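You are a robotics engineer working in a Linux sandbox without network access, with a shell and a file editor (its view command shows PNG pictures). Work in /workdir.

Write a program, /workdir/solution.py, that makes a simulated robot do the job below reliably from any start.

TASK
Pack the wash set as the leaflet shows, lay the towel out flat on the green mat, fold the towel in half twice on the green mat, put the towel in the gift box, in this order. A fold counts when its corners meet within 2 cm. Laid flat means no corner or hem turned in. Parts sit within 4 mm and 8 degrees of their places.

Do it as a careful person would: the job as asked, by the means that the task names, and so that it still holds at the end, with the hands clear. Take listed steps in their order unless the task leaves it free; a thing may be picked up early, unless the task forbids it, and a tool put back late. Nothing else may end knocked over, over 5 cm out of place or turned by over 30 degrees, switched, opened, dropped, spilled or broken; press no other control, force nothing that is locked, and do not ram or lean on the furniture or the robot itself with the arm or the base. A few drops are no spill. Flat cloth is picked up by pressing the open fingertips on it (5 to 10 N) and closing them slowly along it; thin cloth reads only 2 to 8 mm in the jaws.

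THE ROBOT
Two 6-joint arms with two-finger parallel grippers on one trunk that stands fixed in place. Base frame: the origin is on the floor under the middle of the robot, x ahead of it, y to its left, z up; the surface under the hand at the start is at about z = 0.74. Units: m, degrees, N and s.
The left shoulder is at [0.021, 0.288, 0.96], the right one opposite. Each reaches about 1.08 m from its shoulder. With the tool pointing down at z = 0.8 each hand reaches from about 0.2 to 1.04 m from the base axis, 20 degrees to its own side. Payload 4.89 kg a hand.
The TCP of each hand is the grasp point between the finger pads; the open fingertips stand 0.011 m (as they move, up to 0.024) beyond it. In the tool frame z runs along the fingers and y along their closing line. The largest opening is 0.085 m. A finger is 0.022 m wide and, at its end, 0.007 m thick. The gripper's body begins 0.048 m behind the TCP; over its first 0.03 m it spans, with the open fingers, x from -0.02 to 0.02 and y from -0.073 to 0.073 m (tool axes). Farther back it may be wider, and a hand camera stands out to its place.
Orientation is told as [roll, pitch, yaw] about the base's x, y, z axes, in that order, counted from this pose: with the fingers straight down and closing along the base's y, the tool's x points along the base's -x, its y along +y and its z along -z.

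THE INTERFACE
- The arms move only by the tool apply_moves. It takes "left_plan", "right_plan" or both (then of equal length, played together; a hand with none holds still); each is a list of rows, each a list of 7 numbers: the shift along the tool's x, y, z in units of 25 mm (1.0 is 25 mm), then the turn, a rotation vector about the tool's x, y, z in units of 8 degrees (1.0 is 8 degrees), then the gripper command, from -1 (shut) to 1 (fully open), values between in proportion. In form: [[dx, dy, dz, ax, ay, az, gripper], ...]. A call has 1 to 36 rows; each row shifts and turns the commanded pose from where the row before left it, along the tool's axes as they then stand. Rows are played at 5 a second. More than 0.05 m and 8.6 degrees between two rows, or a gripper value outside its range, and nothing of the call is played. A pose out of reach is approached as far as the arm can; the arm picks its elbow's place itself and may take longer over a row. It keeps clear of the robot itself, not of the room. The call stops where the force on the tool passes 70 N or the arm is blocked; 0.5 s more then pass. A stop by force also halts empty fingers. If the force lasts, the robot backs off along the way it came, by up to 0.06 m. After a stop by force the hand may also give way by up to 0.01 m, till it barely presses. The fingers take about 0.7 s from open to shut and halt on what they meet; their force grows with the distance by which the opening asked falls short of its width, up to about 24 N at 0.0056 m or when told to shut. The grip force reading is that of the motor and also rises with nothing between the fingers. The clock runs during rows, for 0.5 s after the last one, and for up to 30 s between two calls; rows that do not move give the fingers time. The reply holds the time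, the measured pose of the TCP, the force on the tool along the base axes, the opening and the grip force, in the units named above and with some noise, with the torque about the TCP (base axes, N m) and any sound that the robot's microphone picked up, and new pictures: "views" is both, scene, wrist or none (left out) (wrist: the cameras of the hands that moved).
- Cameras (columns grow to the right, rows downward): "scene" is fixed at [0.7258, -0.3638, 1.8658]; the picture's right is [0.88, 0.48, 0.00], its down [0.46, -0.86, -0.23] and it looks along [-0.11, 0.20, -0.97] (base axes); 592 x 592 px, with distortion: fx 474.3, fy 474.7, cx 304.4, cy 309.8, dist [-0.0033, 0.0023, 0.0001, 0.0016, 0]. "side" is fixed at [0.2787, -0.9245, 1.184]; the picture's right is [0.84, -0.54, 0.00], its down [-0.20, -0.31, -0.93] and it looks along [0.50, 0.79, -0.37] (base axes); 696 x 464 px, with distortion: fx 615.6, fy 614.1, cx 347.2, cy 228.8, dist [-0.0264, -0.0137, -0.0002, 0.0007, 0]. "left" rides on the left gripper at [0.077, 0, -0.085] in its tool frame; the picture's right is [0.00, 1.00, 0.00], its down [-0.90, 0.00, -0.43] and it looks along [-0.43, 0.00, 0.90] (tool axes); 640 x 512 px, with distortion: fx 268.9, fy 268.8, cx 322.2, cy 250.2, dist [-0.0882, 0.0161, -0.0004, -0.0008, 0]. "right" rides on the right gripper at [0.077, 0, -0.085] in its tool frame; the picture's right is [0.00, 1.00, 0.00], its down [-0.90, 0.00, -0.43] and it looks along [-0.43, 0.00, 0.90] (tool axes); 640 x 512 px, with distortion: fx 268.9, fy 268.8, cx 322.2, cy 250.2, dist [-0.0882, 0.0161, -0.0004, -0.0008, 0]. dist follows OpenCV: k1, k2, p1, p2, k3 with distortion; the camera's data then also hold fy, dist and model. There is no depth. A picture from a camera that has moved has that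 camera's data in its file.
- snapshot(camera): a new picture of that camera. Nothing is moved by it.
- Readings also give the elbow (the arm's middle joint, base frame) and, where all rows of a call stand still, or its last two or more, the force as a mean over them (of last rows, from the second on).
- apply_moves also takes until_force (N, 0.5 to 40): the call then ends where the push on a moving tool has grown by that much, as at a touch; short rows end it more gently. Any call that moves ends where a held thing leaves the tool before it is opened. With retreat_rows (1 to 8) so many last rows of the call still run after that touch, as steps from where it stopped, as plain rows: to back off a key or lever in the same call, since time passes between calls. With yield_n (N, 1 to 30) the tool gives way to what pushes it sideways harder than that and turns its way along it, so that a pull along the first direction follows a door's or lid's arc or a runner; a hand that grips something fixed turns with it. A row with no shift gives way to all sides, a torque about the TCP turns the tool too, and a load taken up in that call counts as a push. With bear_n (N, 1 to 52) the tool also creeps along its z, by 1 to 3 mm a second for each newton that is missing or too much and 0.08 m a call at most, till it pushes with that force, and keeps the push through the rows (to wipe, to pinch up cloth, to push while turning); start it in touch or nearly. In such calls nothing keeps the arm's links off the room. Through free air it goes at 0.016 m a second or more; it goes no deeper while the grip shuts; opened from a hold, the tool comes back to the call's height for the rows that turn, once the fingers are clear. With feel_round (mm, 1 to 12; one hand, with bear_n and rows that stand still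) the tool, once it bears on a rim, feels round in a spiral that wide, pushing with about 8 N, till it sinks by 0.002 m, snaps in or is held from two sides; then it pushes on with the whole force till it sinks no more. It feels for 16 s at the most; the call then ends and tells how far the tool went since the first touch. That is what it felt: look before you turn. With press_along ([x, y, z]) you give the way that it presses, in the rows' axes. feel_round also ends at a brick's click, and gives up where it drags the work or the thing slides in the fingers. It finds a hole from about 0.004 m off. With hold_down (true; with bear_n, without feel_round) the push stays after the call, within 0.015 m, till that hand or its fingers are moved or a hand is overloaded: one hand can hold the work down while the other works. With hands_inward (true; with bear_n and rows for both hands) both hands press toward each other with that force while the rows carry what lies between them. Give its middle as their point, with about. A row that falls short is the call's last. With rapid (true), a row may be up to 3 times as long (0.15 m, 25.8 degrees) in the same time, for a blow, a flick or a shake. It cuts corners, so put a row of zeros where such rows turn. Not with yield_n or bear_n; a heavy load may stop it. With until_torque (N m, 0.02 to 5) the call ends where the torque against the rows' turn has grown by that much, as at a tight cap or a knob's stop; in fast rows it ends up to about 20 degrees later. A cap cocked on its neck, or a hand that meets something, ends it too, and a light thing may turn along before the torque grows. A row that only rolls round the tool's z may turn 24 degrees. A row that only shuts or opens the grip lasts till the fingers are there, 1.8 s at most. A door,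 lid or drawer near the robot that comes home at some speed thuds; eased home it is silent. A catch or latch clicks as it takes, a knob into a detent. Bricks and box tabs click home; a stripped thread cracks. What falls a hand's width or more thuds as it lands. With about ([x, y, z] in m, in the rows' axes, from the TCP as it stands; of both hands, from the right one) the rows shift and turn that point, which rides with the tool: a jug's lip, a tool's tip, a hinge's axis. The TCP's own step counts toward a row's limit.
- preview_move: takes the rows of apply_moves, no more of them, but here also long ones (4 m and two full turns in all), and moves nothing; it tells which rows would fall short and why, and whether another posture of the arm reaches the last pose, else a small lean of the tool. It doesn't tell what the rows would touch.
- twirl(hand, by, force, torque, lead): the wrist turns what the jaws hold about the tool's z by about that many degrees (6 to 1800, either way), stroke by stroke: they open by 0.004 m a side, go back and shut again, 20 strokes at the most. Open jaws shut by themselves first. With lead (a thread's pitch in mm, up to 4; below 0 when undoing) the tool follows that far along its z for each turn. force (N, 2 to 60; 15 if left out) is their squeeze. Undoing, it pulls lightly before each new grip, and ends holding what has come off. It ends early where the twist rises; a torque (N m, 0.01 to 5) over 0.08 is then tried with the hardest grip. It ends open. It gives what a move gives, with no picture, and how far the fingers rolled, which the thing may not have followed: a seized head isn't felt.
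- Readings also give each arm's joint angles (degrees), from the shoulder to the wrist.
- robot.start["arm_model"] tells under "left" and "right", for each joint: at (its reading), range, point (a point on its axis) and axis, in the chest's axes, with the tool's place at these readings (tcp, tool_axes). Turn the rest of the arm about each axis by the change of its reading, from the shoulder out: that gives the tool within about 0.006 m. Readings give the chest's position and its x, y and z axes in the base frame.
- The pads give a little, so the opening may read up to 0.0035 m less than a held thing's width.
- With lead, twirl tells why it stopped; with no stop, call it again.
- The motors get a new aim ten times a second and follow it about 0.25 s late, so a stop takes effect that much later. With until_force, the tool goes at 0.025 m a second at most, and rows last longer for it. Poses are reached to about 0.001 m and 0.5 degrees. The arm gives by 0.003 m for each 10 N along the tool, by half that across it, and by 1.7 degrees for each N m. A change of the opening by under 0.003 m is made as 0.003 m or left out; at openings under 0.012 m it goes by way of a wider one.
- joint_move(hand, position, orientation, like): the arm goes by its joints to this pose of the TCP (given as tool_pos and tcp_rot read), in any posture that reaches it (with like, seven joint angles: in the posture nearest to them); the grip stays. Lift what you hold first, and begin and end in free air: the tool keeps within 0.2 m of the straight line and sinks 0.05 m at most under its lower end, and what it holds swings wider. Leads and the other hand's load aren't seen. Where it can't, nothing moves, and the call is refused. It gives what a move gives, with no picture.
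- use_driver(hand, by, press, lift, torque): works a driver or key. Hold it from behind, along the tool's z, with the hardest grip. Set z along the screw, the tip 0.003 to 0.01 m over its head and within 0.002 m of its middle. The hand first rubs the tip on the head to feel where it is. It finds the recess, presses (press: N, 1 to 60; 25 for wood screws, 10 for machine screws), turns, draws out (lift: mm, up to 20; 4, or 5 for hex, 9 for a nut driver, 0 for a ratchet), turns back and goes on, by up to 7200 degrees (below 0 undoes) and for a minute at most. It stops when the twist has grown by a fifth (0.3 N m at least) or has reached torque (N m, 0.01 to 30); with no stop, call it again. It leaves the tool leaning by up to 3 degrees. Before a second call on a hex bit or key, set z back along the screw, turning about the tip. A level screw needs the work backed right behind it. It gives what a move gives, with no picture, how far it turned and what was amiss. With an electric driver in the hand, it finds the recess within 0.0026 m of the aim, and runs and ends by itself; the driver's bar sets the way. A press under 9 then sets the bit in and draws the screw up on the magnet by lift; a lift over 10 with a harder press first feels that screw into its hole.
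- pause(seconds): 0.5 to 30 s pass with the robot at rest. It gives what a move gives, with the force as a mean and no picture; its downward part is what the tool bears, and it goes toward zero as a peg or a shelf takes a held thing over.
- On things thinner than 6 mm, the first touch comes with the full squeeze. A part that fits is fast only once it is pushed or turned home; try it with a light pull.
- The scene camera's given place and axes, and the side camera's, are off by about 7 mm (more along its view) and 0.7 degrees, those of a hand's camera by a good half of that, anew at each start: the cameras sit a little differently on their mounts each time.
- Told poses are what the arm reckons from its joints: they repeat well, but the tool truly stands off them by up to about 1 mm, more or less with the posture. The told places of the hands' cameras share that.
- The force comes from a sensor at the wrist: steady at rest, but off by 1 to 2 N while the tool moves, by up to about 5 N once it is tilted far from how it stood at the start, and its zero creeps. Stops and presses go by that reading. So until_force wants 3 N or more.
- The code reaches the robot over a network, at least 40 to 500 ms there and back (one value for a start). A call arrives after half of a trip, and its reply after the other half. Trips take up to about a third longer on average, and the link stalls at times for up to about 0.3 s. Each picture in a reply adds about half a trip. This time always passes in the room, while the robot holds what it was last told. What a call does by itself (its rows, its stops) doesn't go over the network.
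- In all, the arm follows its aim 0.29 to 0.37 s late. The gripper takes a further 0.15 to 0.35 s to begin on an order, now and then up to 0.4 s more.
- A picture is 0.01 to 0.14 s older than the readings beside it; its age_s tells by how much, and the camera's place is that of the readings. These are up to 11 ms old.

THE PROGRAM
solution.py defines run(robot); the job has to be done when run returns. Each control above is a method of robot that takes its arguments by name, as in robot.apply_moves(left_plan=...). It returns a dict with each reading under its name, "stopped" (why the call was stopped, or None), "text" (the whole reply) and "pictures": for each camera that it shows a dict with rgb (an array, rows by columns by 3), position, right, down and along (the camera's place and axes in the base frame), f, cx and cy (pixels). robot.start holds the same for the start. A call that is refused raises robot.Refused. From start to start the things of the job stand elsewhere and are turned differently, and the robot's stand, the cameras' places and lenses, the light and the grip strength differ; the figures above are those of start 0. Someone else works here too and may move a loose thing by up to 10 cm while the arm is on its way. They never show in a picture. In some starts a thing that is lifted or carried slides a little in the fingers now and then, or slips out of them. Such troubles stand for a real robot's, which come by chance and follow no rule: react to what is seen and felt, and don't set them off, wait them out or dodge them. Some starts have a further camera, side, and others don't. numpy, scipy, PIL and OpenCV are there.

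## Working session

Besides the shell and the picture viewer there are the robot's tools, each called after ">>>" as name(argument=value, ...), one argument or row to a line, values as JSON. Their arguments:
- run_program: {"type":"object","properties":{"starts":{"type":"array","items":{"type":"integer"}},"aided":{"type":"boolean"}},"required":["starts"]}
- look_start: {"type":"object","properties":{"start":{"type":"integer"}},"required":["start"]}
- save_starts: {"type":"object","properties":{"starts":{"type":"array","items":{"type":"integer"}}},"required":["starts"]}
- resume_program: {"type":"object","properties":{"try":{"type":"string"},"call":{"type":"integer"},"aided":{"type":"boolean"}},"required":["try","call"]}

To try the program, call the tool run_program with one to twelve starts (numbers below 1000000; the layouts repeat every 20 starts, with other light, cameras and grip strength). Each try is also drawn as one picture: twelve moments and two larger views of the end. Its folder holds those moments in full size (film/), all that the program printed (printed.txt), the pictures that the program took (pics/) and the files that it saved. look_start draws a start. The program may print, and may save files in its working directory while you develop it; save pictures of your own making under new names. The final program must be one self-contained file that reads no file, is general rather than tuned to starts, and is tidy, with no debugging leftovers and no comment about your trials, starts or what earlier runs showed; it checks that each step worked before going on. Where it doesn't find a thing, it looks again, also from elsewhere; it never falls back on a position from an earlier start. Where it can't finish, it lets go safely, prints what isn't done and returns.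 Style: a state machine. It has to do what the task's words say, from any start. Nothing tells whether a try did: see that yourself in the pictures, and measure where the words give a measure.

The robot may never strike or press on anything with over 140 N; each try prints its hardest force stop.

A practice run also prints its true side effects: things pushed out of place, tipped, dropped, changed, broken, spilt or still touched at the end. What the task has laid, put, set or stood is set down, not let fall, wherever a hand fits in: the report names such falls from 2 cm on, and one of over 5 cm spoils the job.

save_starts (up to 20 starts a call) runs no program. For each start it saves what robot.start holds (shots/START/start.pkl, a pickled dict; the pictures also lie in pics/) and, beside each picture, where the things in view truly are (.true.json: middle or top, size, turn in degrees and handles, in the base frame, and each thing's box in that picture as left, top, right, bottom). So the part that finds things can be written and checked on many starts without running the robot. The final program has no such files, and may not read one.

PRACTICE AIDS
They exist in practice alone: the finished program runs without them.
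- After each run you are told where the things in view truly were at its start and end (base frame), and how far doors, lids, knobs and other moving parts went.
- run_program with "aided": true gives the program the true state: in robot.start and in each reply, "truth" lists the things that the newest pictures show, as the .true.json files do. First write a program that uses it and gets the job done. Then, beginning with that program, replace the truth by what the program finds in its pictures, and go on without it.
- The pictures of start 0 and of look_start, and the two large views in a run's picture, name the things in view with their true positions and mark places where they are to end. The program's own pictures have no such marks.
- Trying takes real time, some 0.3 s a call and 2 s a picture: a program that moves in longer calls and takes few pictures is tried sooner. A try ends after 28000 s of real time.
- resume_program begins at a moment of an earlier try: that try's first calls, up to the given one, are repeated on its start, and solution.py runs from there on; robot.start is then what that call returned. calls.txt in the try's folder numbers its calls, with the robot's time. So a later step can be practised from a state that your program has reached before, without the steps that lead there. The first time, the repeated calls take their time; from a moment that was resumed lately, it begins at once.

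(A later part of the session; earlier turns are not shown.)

```bash
cd /workdir; cat src/c_items.py src/d_see.py
```

```text
# ---------------------------------------------------------------- the wash set

@dataclass
class Item:
    """A part of the wash set, standing on its foot with its long side along x."""
    pieces: tuple     # convex pieces, each a stack of rings (height, half length, half thickness)
    squareness: int   # exponent of the rings' superellipse: 2 is round
    bands: tuple      # (from height, to height, colour) on its sides
    lid: str          # colour seen from above
    grips: tuple      # (jaws' angle to the long side or None for any, width, fingertips' height)

    @property
    def height(self):
        return self.pieces[-1][-1][0]

    @property
    def rings(self):
        return np.array([ring for piece in self.pieces for ring in piece])

    @property
    def is_round(self):
        return self.grips[0][0] is None

    def girth(self, z):
        """Half length and half thickness at this height."""
        return np.array([np.interp(z, self.rings[:, 0], self.rings[:, k]) for k in (1, 2)])

    def ring(self, z, half_x, half_y, count=40):
        u = np.array([direction(360 * i / count) for i in range(count)])
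        u /= (abs(u) ** self.squareness).sum(axis=1, keepdims=True) ** (1 / self.squareness)
        return at_height(u * (half_x, half_y), z)


def bottle(colour):
    body = ((0, 0.015, 0.015), (0.002, 0.016, 0.016), (0.069, 0.016, 0.016), (0.075, 0.013, 0.013))
    cap = ((0.078, 0.0108, 0.0108), (0.092, 0.0108, 0.0108))
    bands = ((0.006, 0.018, colour), (0.026, 0.056, 'white'), (0.067, 0.075, colour), (0.08, 0.09, 'white'))
    return Item((body, cap), 2, bands, 'white', ((None, 0.032, 0.046), (None, 0.0216, 0.079)))


ITEMS = {
    'shampoo': bottle('green'),
    'mug': Item((((0, 0.0238, 0.0238), (0.003, 0.025, 0.025), (0.09, 0.029, 0.029)),), 2,
                ((0.01, 0.088, 'pink'),), 'pink', ((None, 0.058, 0.066),)),
    'shower gel': bottle('orange'),
    'toothpaste': Item((((0, 0.0122, 0.0122), (0.025, 0.0125, 0.0125), (0.06, 0.0145, 0.0086),
                         (0.106, 0.018, 0.0008)),), 2, ((0.004, 0.05, 'blue'), (0.062, 0.1, 'white')), None,
                       ((90, 0.009, 0.082), (0, 0.036, 0.082))),
    'toothbrush': Item((((0, 0.0097, 0.008), (0.113, 0.0097, 0.008), (0.115, 0.009, 0.0073)),), 6,
                       ((0.004, 0.08, 'teal'), (0.09, 0.113, 'white')), 'white',
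                       ((90, 0.016, 0.085), (0, 0.02, 0.085))),
    'floss': Item((((0, 0.0183, 0.0084), (0.058, 0.0183, 0.0084)),), 100, ((0.02, 0.056, 'purple'),), 'purple',
                  ((0, 0.037, 0.036), (90, 0.017, 0.04))),
    'soap': Item((((0, 0.0253, 0.0115), (0.066, 0.0253, 0.0115)),), 100, ((0.018, 0.064, 'yellow'),), 'yellow',
                 ((0, 0.051, 0.044), (90, 0.023, 0.046))),
}
LEAFLET_STEPS = (('shampoo', 'mug'), ('shower gel', 'toothpaste', 'toothbrush'), ('floss', 'soap'))
JAW_PLAY = 0.011
CAMERA_POINTS = np.array([(x, y, -0.098) for x in (-0.04, 0.04, 0.07, 0.1) for y in (-0.03, 0, 0.03)])


def upright(place, foot=TABLE):
    return at_height(place, foot), turn(UP, place[2])


def stands(pose):
    return pose[1][2, 2] > 0.5


def place_of(pose):
    return np.array([*pose[0][:2], heading(pose[1][:, 0])])


def body_of(item, pose):
    return [pose[0] + np.vstack([item.ring(*ring) for ring in piece]) @ pose[1].T for piece in item.pieces]


def seat(box, name):
    """The item's pose in its pocket; long sides run along the box."""
    return upright([*to_base(box, POCKETS[name][0]), box[2] - 90], BOX_FLOOR)


def clearance(points, others, box=None):
    """The least room that these points have, on their way straight down, from items and the box's walls."""
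    room = 0.02
    if box is not None:
        beside = abs((abs(to_local(box, points)) - BOX_HALF).max(axis=1) + 0.002) - 0.002
        room = min(room, np.maximum(beside, points[:, 2] - BOX_RIM + 0.005).min() + 0.003)
    for name, (foot, axes) in others.items():
        item = ITEMS[name]
        rings = item.rings
        local = (np.maximum(points, (-math.inf, -math.inf, foot[2])) - foot) @ axes
        half = np.stack([np.interp(local[:, 2], rings[:, 0], np.maximum.accumulate(rings[::-1, k])[::-1])
                         for k in (1, 2)], axis=1)
        radius = half.min(axis=1) * (item.squareness == 2)
        outside = abs(local[:, :2]) - half + radius[:, None]
        beside = np.linalg.norm(np.maximum(outside, 0), axis=1) + np.minimum(outside.max(axis=1), 0) - radius
        room = min(room, np.maximum(beside, abs(local[:, 2] - item.height / 2) - item.height / 2).min())
    return room


@dataclass
class Grasp:
    """How an item is taken and put: the hand's tilt and its yaw at both ends."""
    width: float
    height: float
    tilt: float
    pick_yaw: float = 0.0
    put_yaw: float = 0.0

    def hand_pose(self, foot, yaw):
        R = tool(yaw, self.tilt)
        pads = foot + UP * (self.height + 0.01)
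        return tcp_for(pads + 0.01 * R[:, 2], R, self.width), R

    def cost(self, foot, yaw, others, lift, box=None):
        p, R = self.hand_pose(foot, yaw)
        if abs(yaw) > 140 or not within_reach('right', p + lift * UP, R):
            return math.inf
        points = np.vstack([finger_points(self.width + JAW_PLAY), CAMERA_POINTS]) + UP * tip_reach(self.width)
        room = clearance(p + points @ R.T, others, box)
        return 1000 * max(0.005 - room, 0) + 100 * max(0.012 - room, 0) + abs(yaw) / 200


def plan_grasp(name, pose, goal, loose, packed):
    """The grip that leaves most room to the neighbours, both on the table and in the box."""
    yaw_now, yaw_goal = place_of(pose)[2], place_of(goal)[2]
    best = (math.inf, None)
    for rank, (angle, width, height) in enumerate(ITEMS[name].grips):
        if angle is None:
            pairs = [(range(-120, 121, 10), range(-90, 91, 10))]
        else:
            flips = (0,) if name == 'toothbrush' else (0, 180)
            pairs = [([yaw], [wrap(yaw + wrap(yaw_goal - yaw_now, 180) + flip) for flip in flips])
                     for yaw in (wrap(yaw_now + angle + 90), wrap(yaw_now + angle - 90))]
        for tilt in range(0, 31, 5):
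            grasp = Grasp(width, height, tilt)
            for pick_yaws, put_yaws in pairs:
                pick = min((grasp.cost(pose[0], yaw, loose, 0.13), yaw) for yaw in pick_yaws)
                put = min((grasp.cost(goal[0], yaw, packed, 0.065), yaw) for yaw in put_yaws)
                cost = pick[0] + put[0] + rank + tilt / 5
                if cost < best[0]:
                    best = (cost, Grasp(width, height, tilt, pick[1], put[1]))
    return best[1]


def lying_grasp(item, pose, along, yaw, tilt):
    """The grip across a lying item, so far from its foot, and the point on the ground under the pads."""
    level = abs(pose[1][2, :2]).argmin()
    width = 2 * max(item.girth(along + beside)[level] for beside in (-0.011, 0, 0.011))
    radius = item.girth(item.height / 2)[1 - level]
    lean = math.radians(abs(tilt))
    height = max(radius - 0.008, 0.003 + 0.011 * math.sin(lean) - 0.01 * (1 - math.cos(lean)))
    return Grasp(width, height, tilt, yaw), pose[0] + along * pose[1][:, 2] - radius * UP


def plan_lying_grasps(item, pose, others, box):
    """For each place along a lying item the grip with most room; the best of them first."""
    yaws = [wrap(heading(pose[1][:, 2]) + flip) for flip in (0, 180)]
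    plans = []
    for along in np.arange(0.008, item.height, 0.008):
        options = [lying_grasp(item, pose, along, yaw, tilt) for yaw in yaws for tilt in range(-30, 31, 15)]
        costs = [grasp.cost(ground, grasp.pick_yaw, others, 0.13, box) + abs(grasp.tilt) / 30
                 + 20 * abs(along - 0.45 * item.height) for grasp, ground in options]
        plans.append((min(costs), along, options[np.argmin(costs)]))
    return [plan for cost, _, plan in sorted(plans) if cost < math.inf]


# ---------------------------------------------------------------- seeing the wash set

def outline_of(item, pose, view):
    """Points (in the item's axes) on its silhouette and top rim, with their normals in the picture."""
    p, R = pose
    covered = np.zeros_like(view.hidden)
    top = item.ring(*item.rings[-1])
    eye = (view.position - p) @ R
    facing = (np.cross(np.roll(top, -1, axis=0) - top, UP) * (eye - top)).sum(axis=1) > 0
    points, normals = [], []
    for piece in item.pieces[::-1]:
        cloud = np.vstack([item.ring(*ring) for ring in piece])
        hull = cloud[cv2.convexHull(view.project(p + cloud @ R.T).astype(np.float32), returnPoints=False)[:, 0]]
        edges = list(zip(hull, np.roll(hull, -1, axis=0)))
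        if not points and item.lid in ('white', 'yellow', 'purple') and eye[2] > item.height:
            edges += list(zip(top[facing], np.roll(top, -1, axis=0)[facing]))
        a, b = np.array(edges).transpose(1, 0, 2)
        span = view.project(p + b @ R.T) - view.project(p + a @ R.T)
        length = np.linalg.norm(span, axis=1) + 1e-9
        ends = np.cumsum(length)
        run = np.arange(0.5, ends[-1], max(1.0, ends[-1] / 130))
        k = np.searchsorted(ends, run)
        along = b[k] + (a[k] - b[k]) * ((ends[k] - run) / length[k])[:, None]
        pixels = view.project(p + along @ R.T)[None]
        free = (view.shows(pixels) & (view.sample(covered, pixels) == 0))[0]
        points.append(along[free])
        normals.append((span[k] / length[k, None])[free][:, ::-1] * (1, -1))
        covered |= view.silhouette([p + cloud @ R.T], 1)
    return np.vstack(points), np.vstack(normals)


def climb(score, spread, rounds=9, count=300):
    """Maximises a function of many candidates at once by the cross-entropy method."""
    rng = np.random.default_rng(0)
    mean, cov = np.zeros(len(spread)), np.diag(np.square(spread))
    for _ in range(rounds):
        tried = rng.multivariate_normal(mean, cov, count, check_valid='ignore')
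        best = tried[np.argsort(-score(tried))[:count // 10]]
        mean, cov = best.mean(axis=0), 1.8 * np.cov(best.T)
    return mean


def fit_item(item, sightings, spread, pivot=0.0, stiffness=0.002):
    """Fits the item's outline to the pictures' edges.

    Each sighting is a view and the item's supposed pose in it. `spread` tells how far the item may
    be shifted (mm) and turned (degrees, about a point `pivot` up its axis) in its own axes.
    Returns the pose relative to the supposed one, and the mean strength of the edges found.
    """
    spread = np.array(spread, float)
    images = [cv2.GaussianBlur(view.rgb.astype(np.float32), (0, 0), 0.7) for view, _ in sightings]

    def poses(x):
        R = Rotation.from_rotvec(x[:, 3:], degrees=True).as_matrix()
        return x[:, :3] / 1000 + pivot * (UP - R[:, :, 2]), R

    def strength(x, gap):
        shift, spin = poses(x)
        found = []
        for (view, (p, R)), image, (points, normals) in zip(sightings, images, outlines):
            if len(points):
                pixels = view.project(p + (shift[:, None] + points @ spin.transpose(0, 2, 1)) @ R.T)
                outer, inner = (view.sample(image, pixels + normals * side) for side in (gap, -gap))
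                contrast = np.linalg.norm(outer - inner, axis=-1) / (np.linalg.norm(outer + inner, axis=-1) + 60)
                found.append(contrast / (contrast + 0.1))
        return np.hstack(found).mean(axis=1) if found else np.zeros(len(x))

    x = np.zeros(6)
    for share, gap in ((1.0, 2.0), (0.3, 1.0)):
        (shift,), (spin,) = poses(x[None])
        outlines = [outline_of(item, compose(pose, (shift, spin)), view) for view, pose in sightings]
        x = x + climb(lambda dx: strength(x + dx, gap)
                      - stiffness * np.square((x + dx) / (spread + 1e-6)).sum(axis=1), spread * share)
    (shift,), (spin,) = poses(x[None])
    return (shift, spin), strength(x[None], 1.0)[0]


# Middle and spread of each colour as log(red/green), log(blue/green), counted from the insert's.
COLOURS = {
    'pink': ((0.44, 0.14), (0.1, 0.11)), 'green': ((-0.6, -0.55), (0.3, 0.22)),
    'orange': ((0.6, -0.9), (0.17, 0.35)), 'blue': ((-0.2, 0.6), (0.22, 0.25)),
    'purple': ((0.12, 0.56), (0.08, 0.16)), 'teal': ((-0.8, 0.04), (0.25, 0.07)),
    'yellow': ((0.05, -0.48), (0.05, 0.09)), 'white': ((-0.03, 0.05), (0.07, 0.11)),
}


def chroma(rgb):
    level = np.log(np.asarray(rgb, np.float32) + 5)
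    return level[..., ::2] - level[..., 1:2]


def likeness(view, colour, white):
    middle, spread = COLOURS[colour]
    rgb = cv2.GaussianBlur(view.rgb, (0, 0), 0.8)
    overexposed = rgb.max(axis=-1, keepdims=True) > 235
    off = (chroma(rgb) - white - middle) / spread / np.where(overexposed, 1.8, 1.0)
    return np.exp(-0.5 * np.square(off).sum(axis=-1) ** 2 / 4).astype(np.float32)


def skin(item):
    """Points on the item's surface, their normals, and which of them are white."""
    rows = []
    for low, high, colour in item.bands:
        for z in np.linspace(low, high, max(2, round((high - low) / 0.012))):
            half = item.girth(z)
            for point in item.ring(z, *half, count=12):
                slope = np.sign(point[:2]) * abs(point[:2] / half) ** (min(item.squareness, 6) - 1) / half
                rows.append((point * (0.92, 0.92, 1), at_height(unit(slope), 0.0), colour == 'white'))
    if item.lid:
        rows += [(point, UP, item.lid == 'white') for point in item.ring(*item.rings[-1] * (1, 0.7, 0.7), count=6)]
    return [np.array(column) for column in zip(*rows)]


class Finder:
    """Looks for an item by its colours in a set of views."""

    def __init__(self, item, views, white):
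        self.item, self.views = item, views
        self.skin = skin(item)
        self.maps = [np.dstack([likeness(view, colour, white) for colour in (item.bands[0][2], 'white')])
                     for view in views]

    def match(self, feet, R):
        """How well the item, turned by R, would fit the colours with its foot at each place."""
        points, normals, is_white = self.skin
        normals = normals @ R.T
        points = feet[:, None] + points @ R.T
        sums = np.zeros((2, 3, len(feet)))
        for view, maps in zip(self.views, self.maps):
            rays = view.position - points
            facing = (rays * normals).sum(axis=-1) / np.linalg.norm(rays, axis=-1)
            on, beside = view.project(points), view.project(points + 0.006 * normals)
            front, flank = np.maximum(facing, 0) * view.shows(on), (abs(facing) < 0.3) * view.shows(beside)
            own = view.sample(maps, on)
            for k, (weight, value) in enumerate(((front * ~is_white, own[..., 0]), (front * is_white, own[..., 1]),
                                                 (flank * ~is_white, view.sample(maps, beside)[..., 0]))):
                sums[:, k] += (weight * value).sum(axis=1), weight.sum(axis=1)
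        tinted, white, spill = sums[0] / (sums[1] + 0.3)
        return (tinted - 0.7 * spill) * (0.4 + 0.6 * white if is_white.any() else 1.0)

    def refine(self, pose, reach):
        """Fits a pose that rests on the table to the edges; returns it with its merit (up to 1)."""
        level = np.round(abs(pose[1][2]))
        swing = 0 if self.item.is_round and level[2] else 2 * reach
        change, edges = fit_item(self.item, [(view, pose) for view in self.views],
                                 [*(reach * (1 - level)), *(swing * level)], self.item.height / 2)
        pose = compose(pose, change)
        return pose, edges * max(self.match(pose[0][None], pose[1])[0], 0) ** 0.5

    def guesses(self, spots, attitudes):
        """Score, foot and rotation for each attitude, with the item's middle over each spot."""
        for R, middle in attitudes:
            feet = at_height(spots, TABLE + middle) - R[:, 2] * self.item.height / 2
            yield self.match(feet, R), feet, R

    def search(self, spots, attitudes):
        """The best pose over one of the spots; an attitude is a rotation and the middle's height."""
        spots = spots.reshape(-1, 2)
        likely = np.max([guess[0] for guess in self.guesses(spots, attitudes[::3])], axis=0)
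        options = []
        for _ in range(5):
            peak = spots[likely.argmax()]
            likely[np.linalg.norm(spots - peak, axis=-1) < 0.04] = -1
            near = grid_round(peak, (0.012, 0.012), 0.002).reshape(-1, 2)
            found = [(scores.max(), feet[scores.argmax()], R) for scores, feet, R in self.guesses(near, attitudes)]
            options += sorted(found, key=lambda option: -option[0])[:2]
        top = max(option[0] for option in options)
        fits = [self.refine(option[1:], 5.0) for option in options if option[0] >= top - 0.6 * abs(top)]
        return self.refine(max(fits, key=lambda fit: fit[1])[0], 2.0)

    def standing(self, spots):
        yaws = (0,) if self.item.is_round else range(0, 180, 15)
        return self.search(spots, [(turn(UP, yaw), self.item.height / 2) for yaw in yaws])

    def lying(self, spots):
        half_x, half_y = self.item.girth(self.item.height / 2)
        sides = [(turn((1, 0, 0), 90), half_y), (turn((0, 1, 0), 90), half_x)][:1 if self.item.is_round else 2]
        return self.search(spots, [(turn(UP, yaw) @ R, middle) for R, middle in sides for yaw in range(0, 360, 10)])
```

```bash
cd /workdir; cat src/f_pack.py
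```

```text
# ---------------------------------------------------------------- the job: packing

PARKED = {hand: (np.array([0.42, 0.55 * SIDE[hand], 1.08]), tool(), OPEN) for hand in HANDS}
CRUISE = 0.9              # height of the empty hand over the standing items
CARRY = TABLE + 0.128     # height of a carried item's foot
FOUND = 0.14              # least merit of an item that counts as seen
HOPS = [np.zeros(2)] + [radius * direction(360 * (i * stride) / count)
                        for radius, count, stride in ((0.0012, 6, 1), (0.0023, 11, 4), (0.0034, 16, 7))
                        for i in range(count)]


class Worker:
    """What all states share. A state is a method that acts and returns the next state."""

    def __init__(self, robot):
        self.arms = Arms(robot)
        self.tries = {}

    def attempt(self, what, limit):
        """Counts a try at something and gives up when there have been too many."""
        self.tries[what] = self.tries.get(what, 0) + 1
        if self.tries[what] > limit:
            raise Failed(f'could not {what}')
        return self.tries[what] - 1


class Packer(Worker):
    """Puts the wash set into its pockets with the right hand."""

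    def __init__(self, robot):
        super().__init__(robot)
        self.box = self.white = None
        self.loose, self.packed = {}, []
        self.name = self.grasp = self.held = None

    def seats(self):
        return {name: seat(self.box, name) for name in self.packed}

    def find_box(self):
        arms = self.arms
        count = self.attempt('find the gift box', 5)
        if count == 0:
            views = [View(arms.robot.start['pictures'][camera]) for camera in ('scene', 'right')]
        else:
            lookout = ([0.5 + 0.1 * (count % 2), -0.15 * count, 1.08], tool(), OPEN)
            arms.move(step(left=PARKED['left'], right=lookout))
            views = [arms.look('right'), arms.look('scene')]
        self.box, score = max((search_mark(view, insert_mark(POCKETS)) for view in views), key=lambda r: r[1])
        return self.calibrate if score > 0.58 else self.find_box

    def calibrate(self):
        """Looks at the pockets from several sides, to learn both their place and the camera's."""
        arms, mark = self.arms, insert_mark(POCKETS)
        arms.move(step(left=PARKED['left'], right=(at_height(to_base(self.box, (-0.1, -0.1)), 0.99), tool(), OPEN)))
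        views = [arms.look('right')]
        rough, score = search_mark(views[0], mark, self.box[:2], (0.28, 0.34), 0.002)
        if score < 0.5:
            return self.find_box
        for yaw in (70, 0, -70):
            arms.go('right', (at_height(to_base(rough, (-0.035, -0.104)), CRUISE), tool(yaw), OPEN))
            views.append(arms.look('right'))
        self.box, mount, share = fit_mark(views, mark, rough, (0.009, 0.006, 0.004, 0.002, 0.002), calibrate=True)
        if share < 0.7:
            arms.rise('right', 1.0)
            return self.find_box
        arms.mount['right'] = mount
        bare = to_base(self.box, grid_round((0.025, -0.11), (0.006, 0.04), 0.002))
        self.white = chroma(np.median(views[2].remounted(mount).plan(views[2].rgb, bare, INSERT_TOP), axis=(0, 1)))
        return self.survey

    def survey(self):
        """Finds the items that are still to be packed."""
        arms = self.arms
        count = self.attempt('find the wash set', 14)
        arms.rise('right', CRUISE)
        views = []
        for y in (-0.22, -0.04, 0.14):
            spot = to_base(self.box, (-0.21 + 0.05 * (count % 3), y + 0.04 * (count % 2)))
            arms.go('right', (at_height(spot, 0.985), tool(), OPEN), speed=0.24)
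            views.append(arms.look('right'))
        self.track_box(views[1])
        spots = to_base(self.box, grid_round((-0.07, 0.03), (0.22, 0.36), 0.006))
        self.loose = {}
        for name in ITEMS:
            if name not in self.packed:
                finder = Finder(ITEMS[name], views, self.white)
                pose, merit = finder.standing(spots)
                if merit < 1.5 * FOUND:
                    pose, merit = max((pose, merit), finder.lying(spots), key=lambda fit: fit[1])
                if merit > FOUND:
                    self.loose[name] = pose
        return self.choose_item

    def track_box(self, view, held=()):
        """Updates the box's pose from the empty pockets, or else from its rim; False if it isn't seen."""
        view = view.remounted(self.arms.mount['right'])
        view.hide([*held, *(cloud for name, pose in self.seats().items() for cloud in body_of(ITEMS[name], pose))], 2)
        empty = [name for name in POCKETS if name not in self.packed]
        mark = insert_mark(empty) if empty else BOX
        reaches = np.array([0.008, 0.005, 0.003, 0.002, 0.0015]) * (1 if empty else 2.5)
        box, _, share = fit_mark([view], mark, self.box, reaches[1:])
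        if share < 0.6:
            rough, _ = search_mark(view, mark, self.box[:2], (0.26, 0.32), 0.002)
            box, _, share = fit_mark([view], mark, rough, reaches)
        if share >= 0.6:
            self.box = box
        return share >= 0.6

    def choose_item(self):
        due = [[name for name in names if name not in self.packed] for names in LEAFLET_STEPS]
        if not any(due):
            return self.after_packing
        seen = [name for name in next(filter(None, due)) if name in self.loose]
        if not seen:
            return self.survey
        self.name = max(seen, key=lambda name: stands(self.loose[name]))
        return self.approach if stands(self.loose[self.name]) else self.find_clearing

    def neighbours(self):
        return {name: pose for name, pose in self.loose.items() if name != self.name}

    def plan(self):
        goal = seat(self.box, self.name)
        self.grasp = plan_grasp(self.name, self.loose[self.name], goal, self.neighbours(), self.seats())
        if self.grasp is None:
            raise Failed(f'the {self.name} is out of reach')
        return self.grasp.hand_pose(self.loose[self.name][0], self.grasp.pick_yaw)

    def approach(self):
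        """Hovers over the item and makes sure that it and its neighbours are still there."""
        arms = self.arms
        count = self.attempt(f'take the {self.name}', 6)
        p, R = self.plan()
        arms.rise('right', CRUISE)
        arms.go('right', (at_height(p, CRUISE), R, self.grasp.width + JAW_PLAY), speed=0.24)
        view = arms.look('right')
        if not self.confirm(view, 2.0):
            return self.survey
        for name, other in self.neighbours().items():
            near = np.linalg.norm(other[0] - self.loose[self.name][0]) < 0.12
            in_sight = view.shows(view.project(np.vstack(body_of(ITEMS[name], other)))[None]).mean() > 0.8
            if count == 0 and near and in_sight and Finder(ITEMS[name], [view], self.white).refine(other, 1.0)[1] < 0.06:
                return self.survey
        return self.take

    def confirm(self, view, reach):
        """Measures the item's pose anew; False if it isn't about where it was thought to be."""
        before = self.loose[self.name]
        self.loose[self.name], merit = Finder(ITEMS[self.name], [view], self.white).refine(before, reach)
        return merit > FOUND and np.linalg.norm(self.loose[self.name][0] - before[0]) < 0.0025 * reach

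    def seize(self, p, R):
        """Lowers the open jaws round the item and shuts them; True if they hold its width."""
        arms, width = self.arms, self.grasp.width
        arms.go('right', (at_height(p, CRUISE), R, width + JAW_PLAY))
        if arms.go('right', (p, R, None), speed=0.025, until_force=6):
            arms.grip('right', max(width - 0.009, 0.0))
            if abs(arms.gap('right') - width) < 0.004:
                foot, axes = compose(inverse(arms.pose('right')), self.loose[self.name])
                self.held = (foot * (1, 0, 1), axes)
                return True
            arms.grip('right', width + JAW_PLAY)
        return False

    def take(self):
        p, R = self.plan()
        if not self.seize(p, R):
            return self.survey
        if ITEMS[self.name].is_round:
            twist = heading(R[:, 0]) - place_of(self.loose[self.name])[2]
            self.held = compose(self.held, (np.zeros(3), turn(UP, twist)))
        return self.carry

    def holding(self):
        return self.arms.gap('right') > self.grasp.width - 0.0055

    def hand_for(self, foot, R):
        return foot - R @ self.held[0], R, None

    def sighting(self):
        view = self.arms.look('right')
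        return view, self.arms.pose('right')

    def fit_held(self, sightings):
        """Corrects the item's pose in the hand; it may have slid between the fingers."""
        item = ITEMS[self.name]
        across = abs(self.held[1][1]) > 0.7
        views = [(view, compose(hand, self.held)) for view, hand in sightings]
        fits = []
        for slide, lean, sink in ((1.5, 1.0, 0.15), (4.0, 4.0, 7.0)):
            spread = [*np.where(across[:2], 0.7, slide), sink, *np.where(across[:2], lean, 0.6), 1.0 - item.is_round]
            fits.append(fit_item(item, views, spread, self.grasp.height + 0.01))
        change, _ = fits[1] if fits[1][1] > fits[0][1] + 0.045 else fits[0]
        self.held = compose(self.held, change)

    def carry(self):
        """Brings the item over its pocket and measures both there, in the same pictures."""
        arms, item = self.arms, ITEMS[self.name]
        R = tool(self.grasp.put_yaw, self.grasp.tilt)
        start = compose(arms.aim['right'], self.held)[0]
        goal = seat(self.box, self.name)[0]
        short = to_base(self.box, (min(POCKETS[self.name][0][0] - 0.06, -0.03), POCKETS[self.name][0][1]))
        lifted = arms.shift('right', UP * (CARRY - start[2]), speed=0.12)
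        if not (lifted and arms.go('right', self.hand_for(at_height(short, CARRY), R)) and self.holding()):
            return self.lost
        first = self.sighting()
        self.track_box(first[0], body_of(item, compose(first[1], self.held)))
        moved = seat(self.box, self.name)[0] - goal
        if np.linalg.norm(moved) > 0.008:
            self.attempt('reach the gift box', 4)
            return self.carry
        if not arms.go('right', self.hand_for(at_height(goal, INSERT_TOP + 0.04), R), speed=0.12):
            return self.lost
        second = self.sighting()
        self.fit_held([first, second])
        self.track_box(second[0], body_of(item, compose(second[1], self.held)))
        return self.insert

    def insert(self):
        """Lowers the item till it touches; where it lands on the pocket's rim, hops a little aside."""
        arms, item = self.arms, ITEMS[self.name]
        goal, axes = seat(self.box, self.name)
        R = tool(self.grasp.put_yaw, self.grasp.tilt)
        now = R @ self.held[1]
        lean = np.cross(now[:, 2], UP)
        if np.linalg.norm(lean) > 0.03:
            R = turn(lean, math.degrees(1)) @ R
        if not item.is_round:
            R = turn(UP, wrap(heading(axes[:, 0]) - heading(now[:, 0]), 180) / 2) @ R
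        arms.go('right', self.hand_for(at_height(goal, INSERT_TOP + 0.008), R), speed=0.06)
        last = HOPS[0]
        for hop in HOPS:
            if hop is not last:
                arms.shift('right', UP * 0.003, at_height(hop - last, 0.0), speed=0.02)
            last = hop
            arms.shift('right', -UP * 0.036, speed=0.02, until_force=4)
            if not self.holding():
                return self.lost
            if compose(arms.pose('right'), self.held)[0][2] < INSERT_TOP - 0.006:
                return self.set_down
        return self.put_back

    def set_down(self):
        arms = self.arms
        if compose(arms.pose('right'), self.held)[0][2] > BOX_FLOOR + 0.002:
            arms.shift('right', -UP * 0.018, speed=0.015, until_force=12)
        arms.grip('right', self.grasp.width + 0.008)
        arms.rise('right', CRUISE - 0.012, speed=0.1)
        self.held = None
        del self.loose[self.name]
        return self.check_seat

    def check_seat(self):
        arms, item = self.arms, ITEMS[self.name]
        view = arms.look('right')
        _, merit = Finder(item, [view], self.white).refine(seat(self.box, self.name), 0.7)
        arms.go('right', (at_height(arms.aim['right'][0] - (0.04, 0, 0), CRUISE), None, None))
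        if merit < FOUND:
            return self.survey
        self.packed.append(self.name)
        return self.choose_item

    def put_back(self):
        """Stands the item where it was taken, to try again with a fresh grip."""
        arms = self.arms
        foot = self.loose[self.name][0]
        R = tool(self.grasp.pick_yaw, self.grasp.tilt)
        here = compose(arms.aim['right'], self.held)[0]
        arms.go('right', self.hand_for(at_height(here - (0.04, 0, 0), CARRY), arms.aim['right'][1]),
                self.hand_for(at_height(foot, CARRY), R), self.hand_for(foot + 0.02 * UP, R), speed=0.12)
        arms.shift('right', -UP * 0.03, speed=0.02, until_force=4)
        return self.lost

    def lost(self):
        self.arms.grip('right', self.grasp.width + JAW_PLAY)
        self.held = None
        return self.survey


class Rescuer(Packer):
    """Stands up an item that has fallen over, on the mat where the hand has room to lean."""

    def __init__(self, robot):
        super().__init__(robot)
        self.clearing = None

    def find_clearing(self):
        """Picks a bare part of the mat, and a direction across the arm, to lay the item in."""
        arms = self.arms
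        self.attempt(f'stand the {self.name} up', 6)
        arms.rise('right', CRUISE)
        arms.go('right', (at_height(to_base(self.box, (-0.2, 0.24)), 0.985), tool(), OPEN), speed=0.24)
        view = arms.look('right')
        wanted = to_base(self.box, (-0.175, 0.27))
        grid = grid_round(wanted, (0.2, 0.2), 0.004)
        itself = view.plan(view.silhouette(body_of(ITEMS[self.name], self.loose[self.name]), 4), grid, MAT_TOP) > 0
        bare = (redness(view.plan(view.rgb, grid, MAT_TOP)) < -5) & ~within(to_local(self.box, grid), (0, 0), BOX_HALF)
        room = 0.004 * distance_transform_edt(bare | itself)
        merit = np.minimum(room, 0.065) - 0.15 * np.linalg.norm(grid - wanted, axis=-1)
        spot = grid.reshape(-1, 2)[merit.argmax()]
        self.clearing = np.array([*spot, heading(spot - SHOULDER['right'][:2]) + 90])
        return self.pick_up

    def pick_up(self):
        arms, item = self.arms, ITEMS[self.name]
        count = self.tries[f'stand the {self.name} up'] - 1
        for looked in (False, True):
            plans = plan_lying_grasps(item, self.loose[self.name], {**self.neighbours(), **self.seats()}, self.box)
            if not plans:
                raise Failed(f'the {self.name} lies out of reach')
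            self.grasp, ground = plans[count // 2 % len(plans)]
            p, R = self.grasp.hand_pose(ground, self.grasp.pick_yaw)
            if not looked:
                arms.go('right', (at_height(p, CRUISE), tool(), OPEN))
                if not self.confirm(arms.look('right'), 4.0):
                    return self.survey
        return self.lay_aside if self.seize(p, R) else self.survey

    def lay_aside(self):
        arms, item = self.arms, ITEMS[self.name]
        foot, axes = self.loose[self.name]
        yaw = wrap(self.grasp.pick_yaw + self.clearing[2] - heading(axes[:, 2]))
        R, halfway = (tool(angle, self.grasp.tilt) for angle in (yaw, (yaw + self.grasp.pick_yaw) / 2))
        goal = at_height(to_base(self.clearing, (-item.height / 2, 0)), foot[2] + MAT_TOP - TABLE)
        lifted = arms.shift('right', 0.13 * UP, speed=0.12)
        above = self.hand_for(goal + 0.13 * UP, R)
        if not (lifted and arms.go('right', ((arms.aim['right'][0] + above[0]) / 2, halfway, None), above,
                                   self.hand_for(goal + 0.03 * UP, R), speed=0.12)):
            return self.lost
        self.put_down(0.034)
        self.loose[self.name] = (goal, turn(UP, yaw - self.grasp.pick_yaw) @ axes)
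        return self.stand_up

    def put_down(self, depth):
        """Lowers the item till it touches, lets go and draws the hand back along the fingers."""
        arms = self.arms
        arms.shift('right', -depth * UP, speed=0.02, until_force=3)
        arms.grip('right', min(self.grasp.width + 0.02, OPEN))
        arms.shift('right', -0.05 * arms.aim['right'][1][:, 2], speed=0.08)
        arms.rise('right', CRUISE)
        self.held = None

    def stand_up(self):
        """Takes the item with the hand leaning over its top, and leans the hand the other way."""
        arms, item = self.arms, ITEMS[self.name]
        arms.go('right', (at_height(self.clearing, CRUISE), tool(self.clearing[2] - 90), OPEN))
        if not self.confirm(arms.look('right'), 6.0):
            return self.survey
        yaw = self.clearing[2] + wrap(heading(self.loose[self.name][1][:, 2]) - self.clearing[2])
        self.grasp, ground = lying_grasp(item, self.loose[self.name], 0.62 * item.height, yaw, -55)
        if not self.seize(*self.grasp.hand_pose(ground, yaw)):
            return self.survey
        erect = self.hand_for(at_height(self.clearing, MAT_TOP + 0.015), tool(yaw, 35))
        if not (arms.shift('right', 0.08 * UP, speed=0.12) and arms.go('right', erect, speed=0.08)):
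            return self.lost
        self.loose[self.name] = upright(place_of(compose(arms.pose('right'), self.held)), MAT_TOP)
        self.put_down(0.025)
        arms.go('right', (None, tool(), None))
        return self.approach
```

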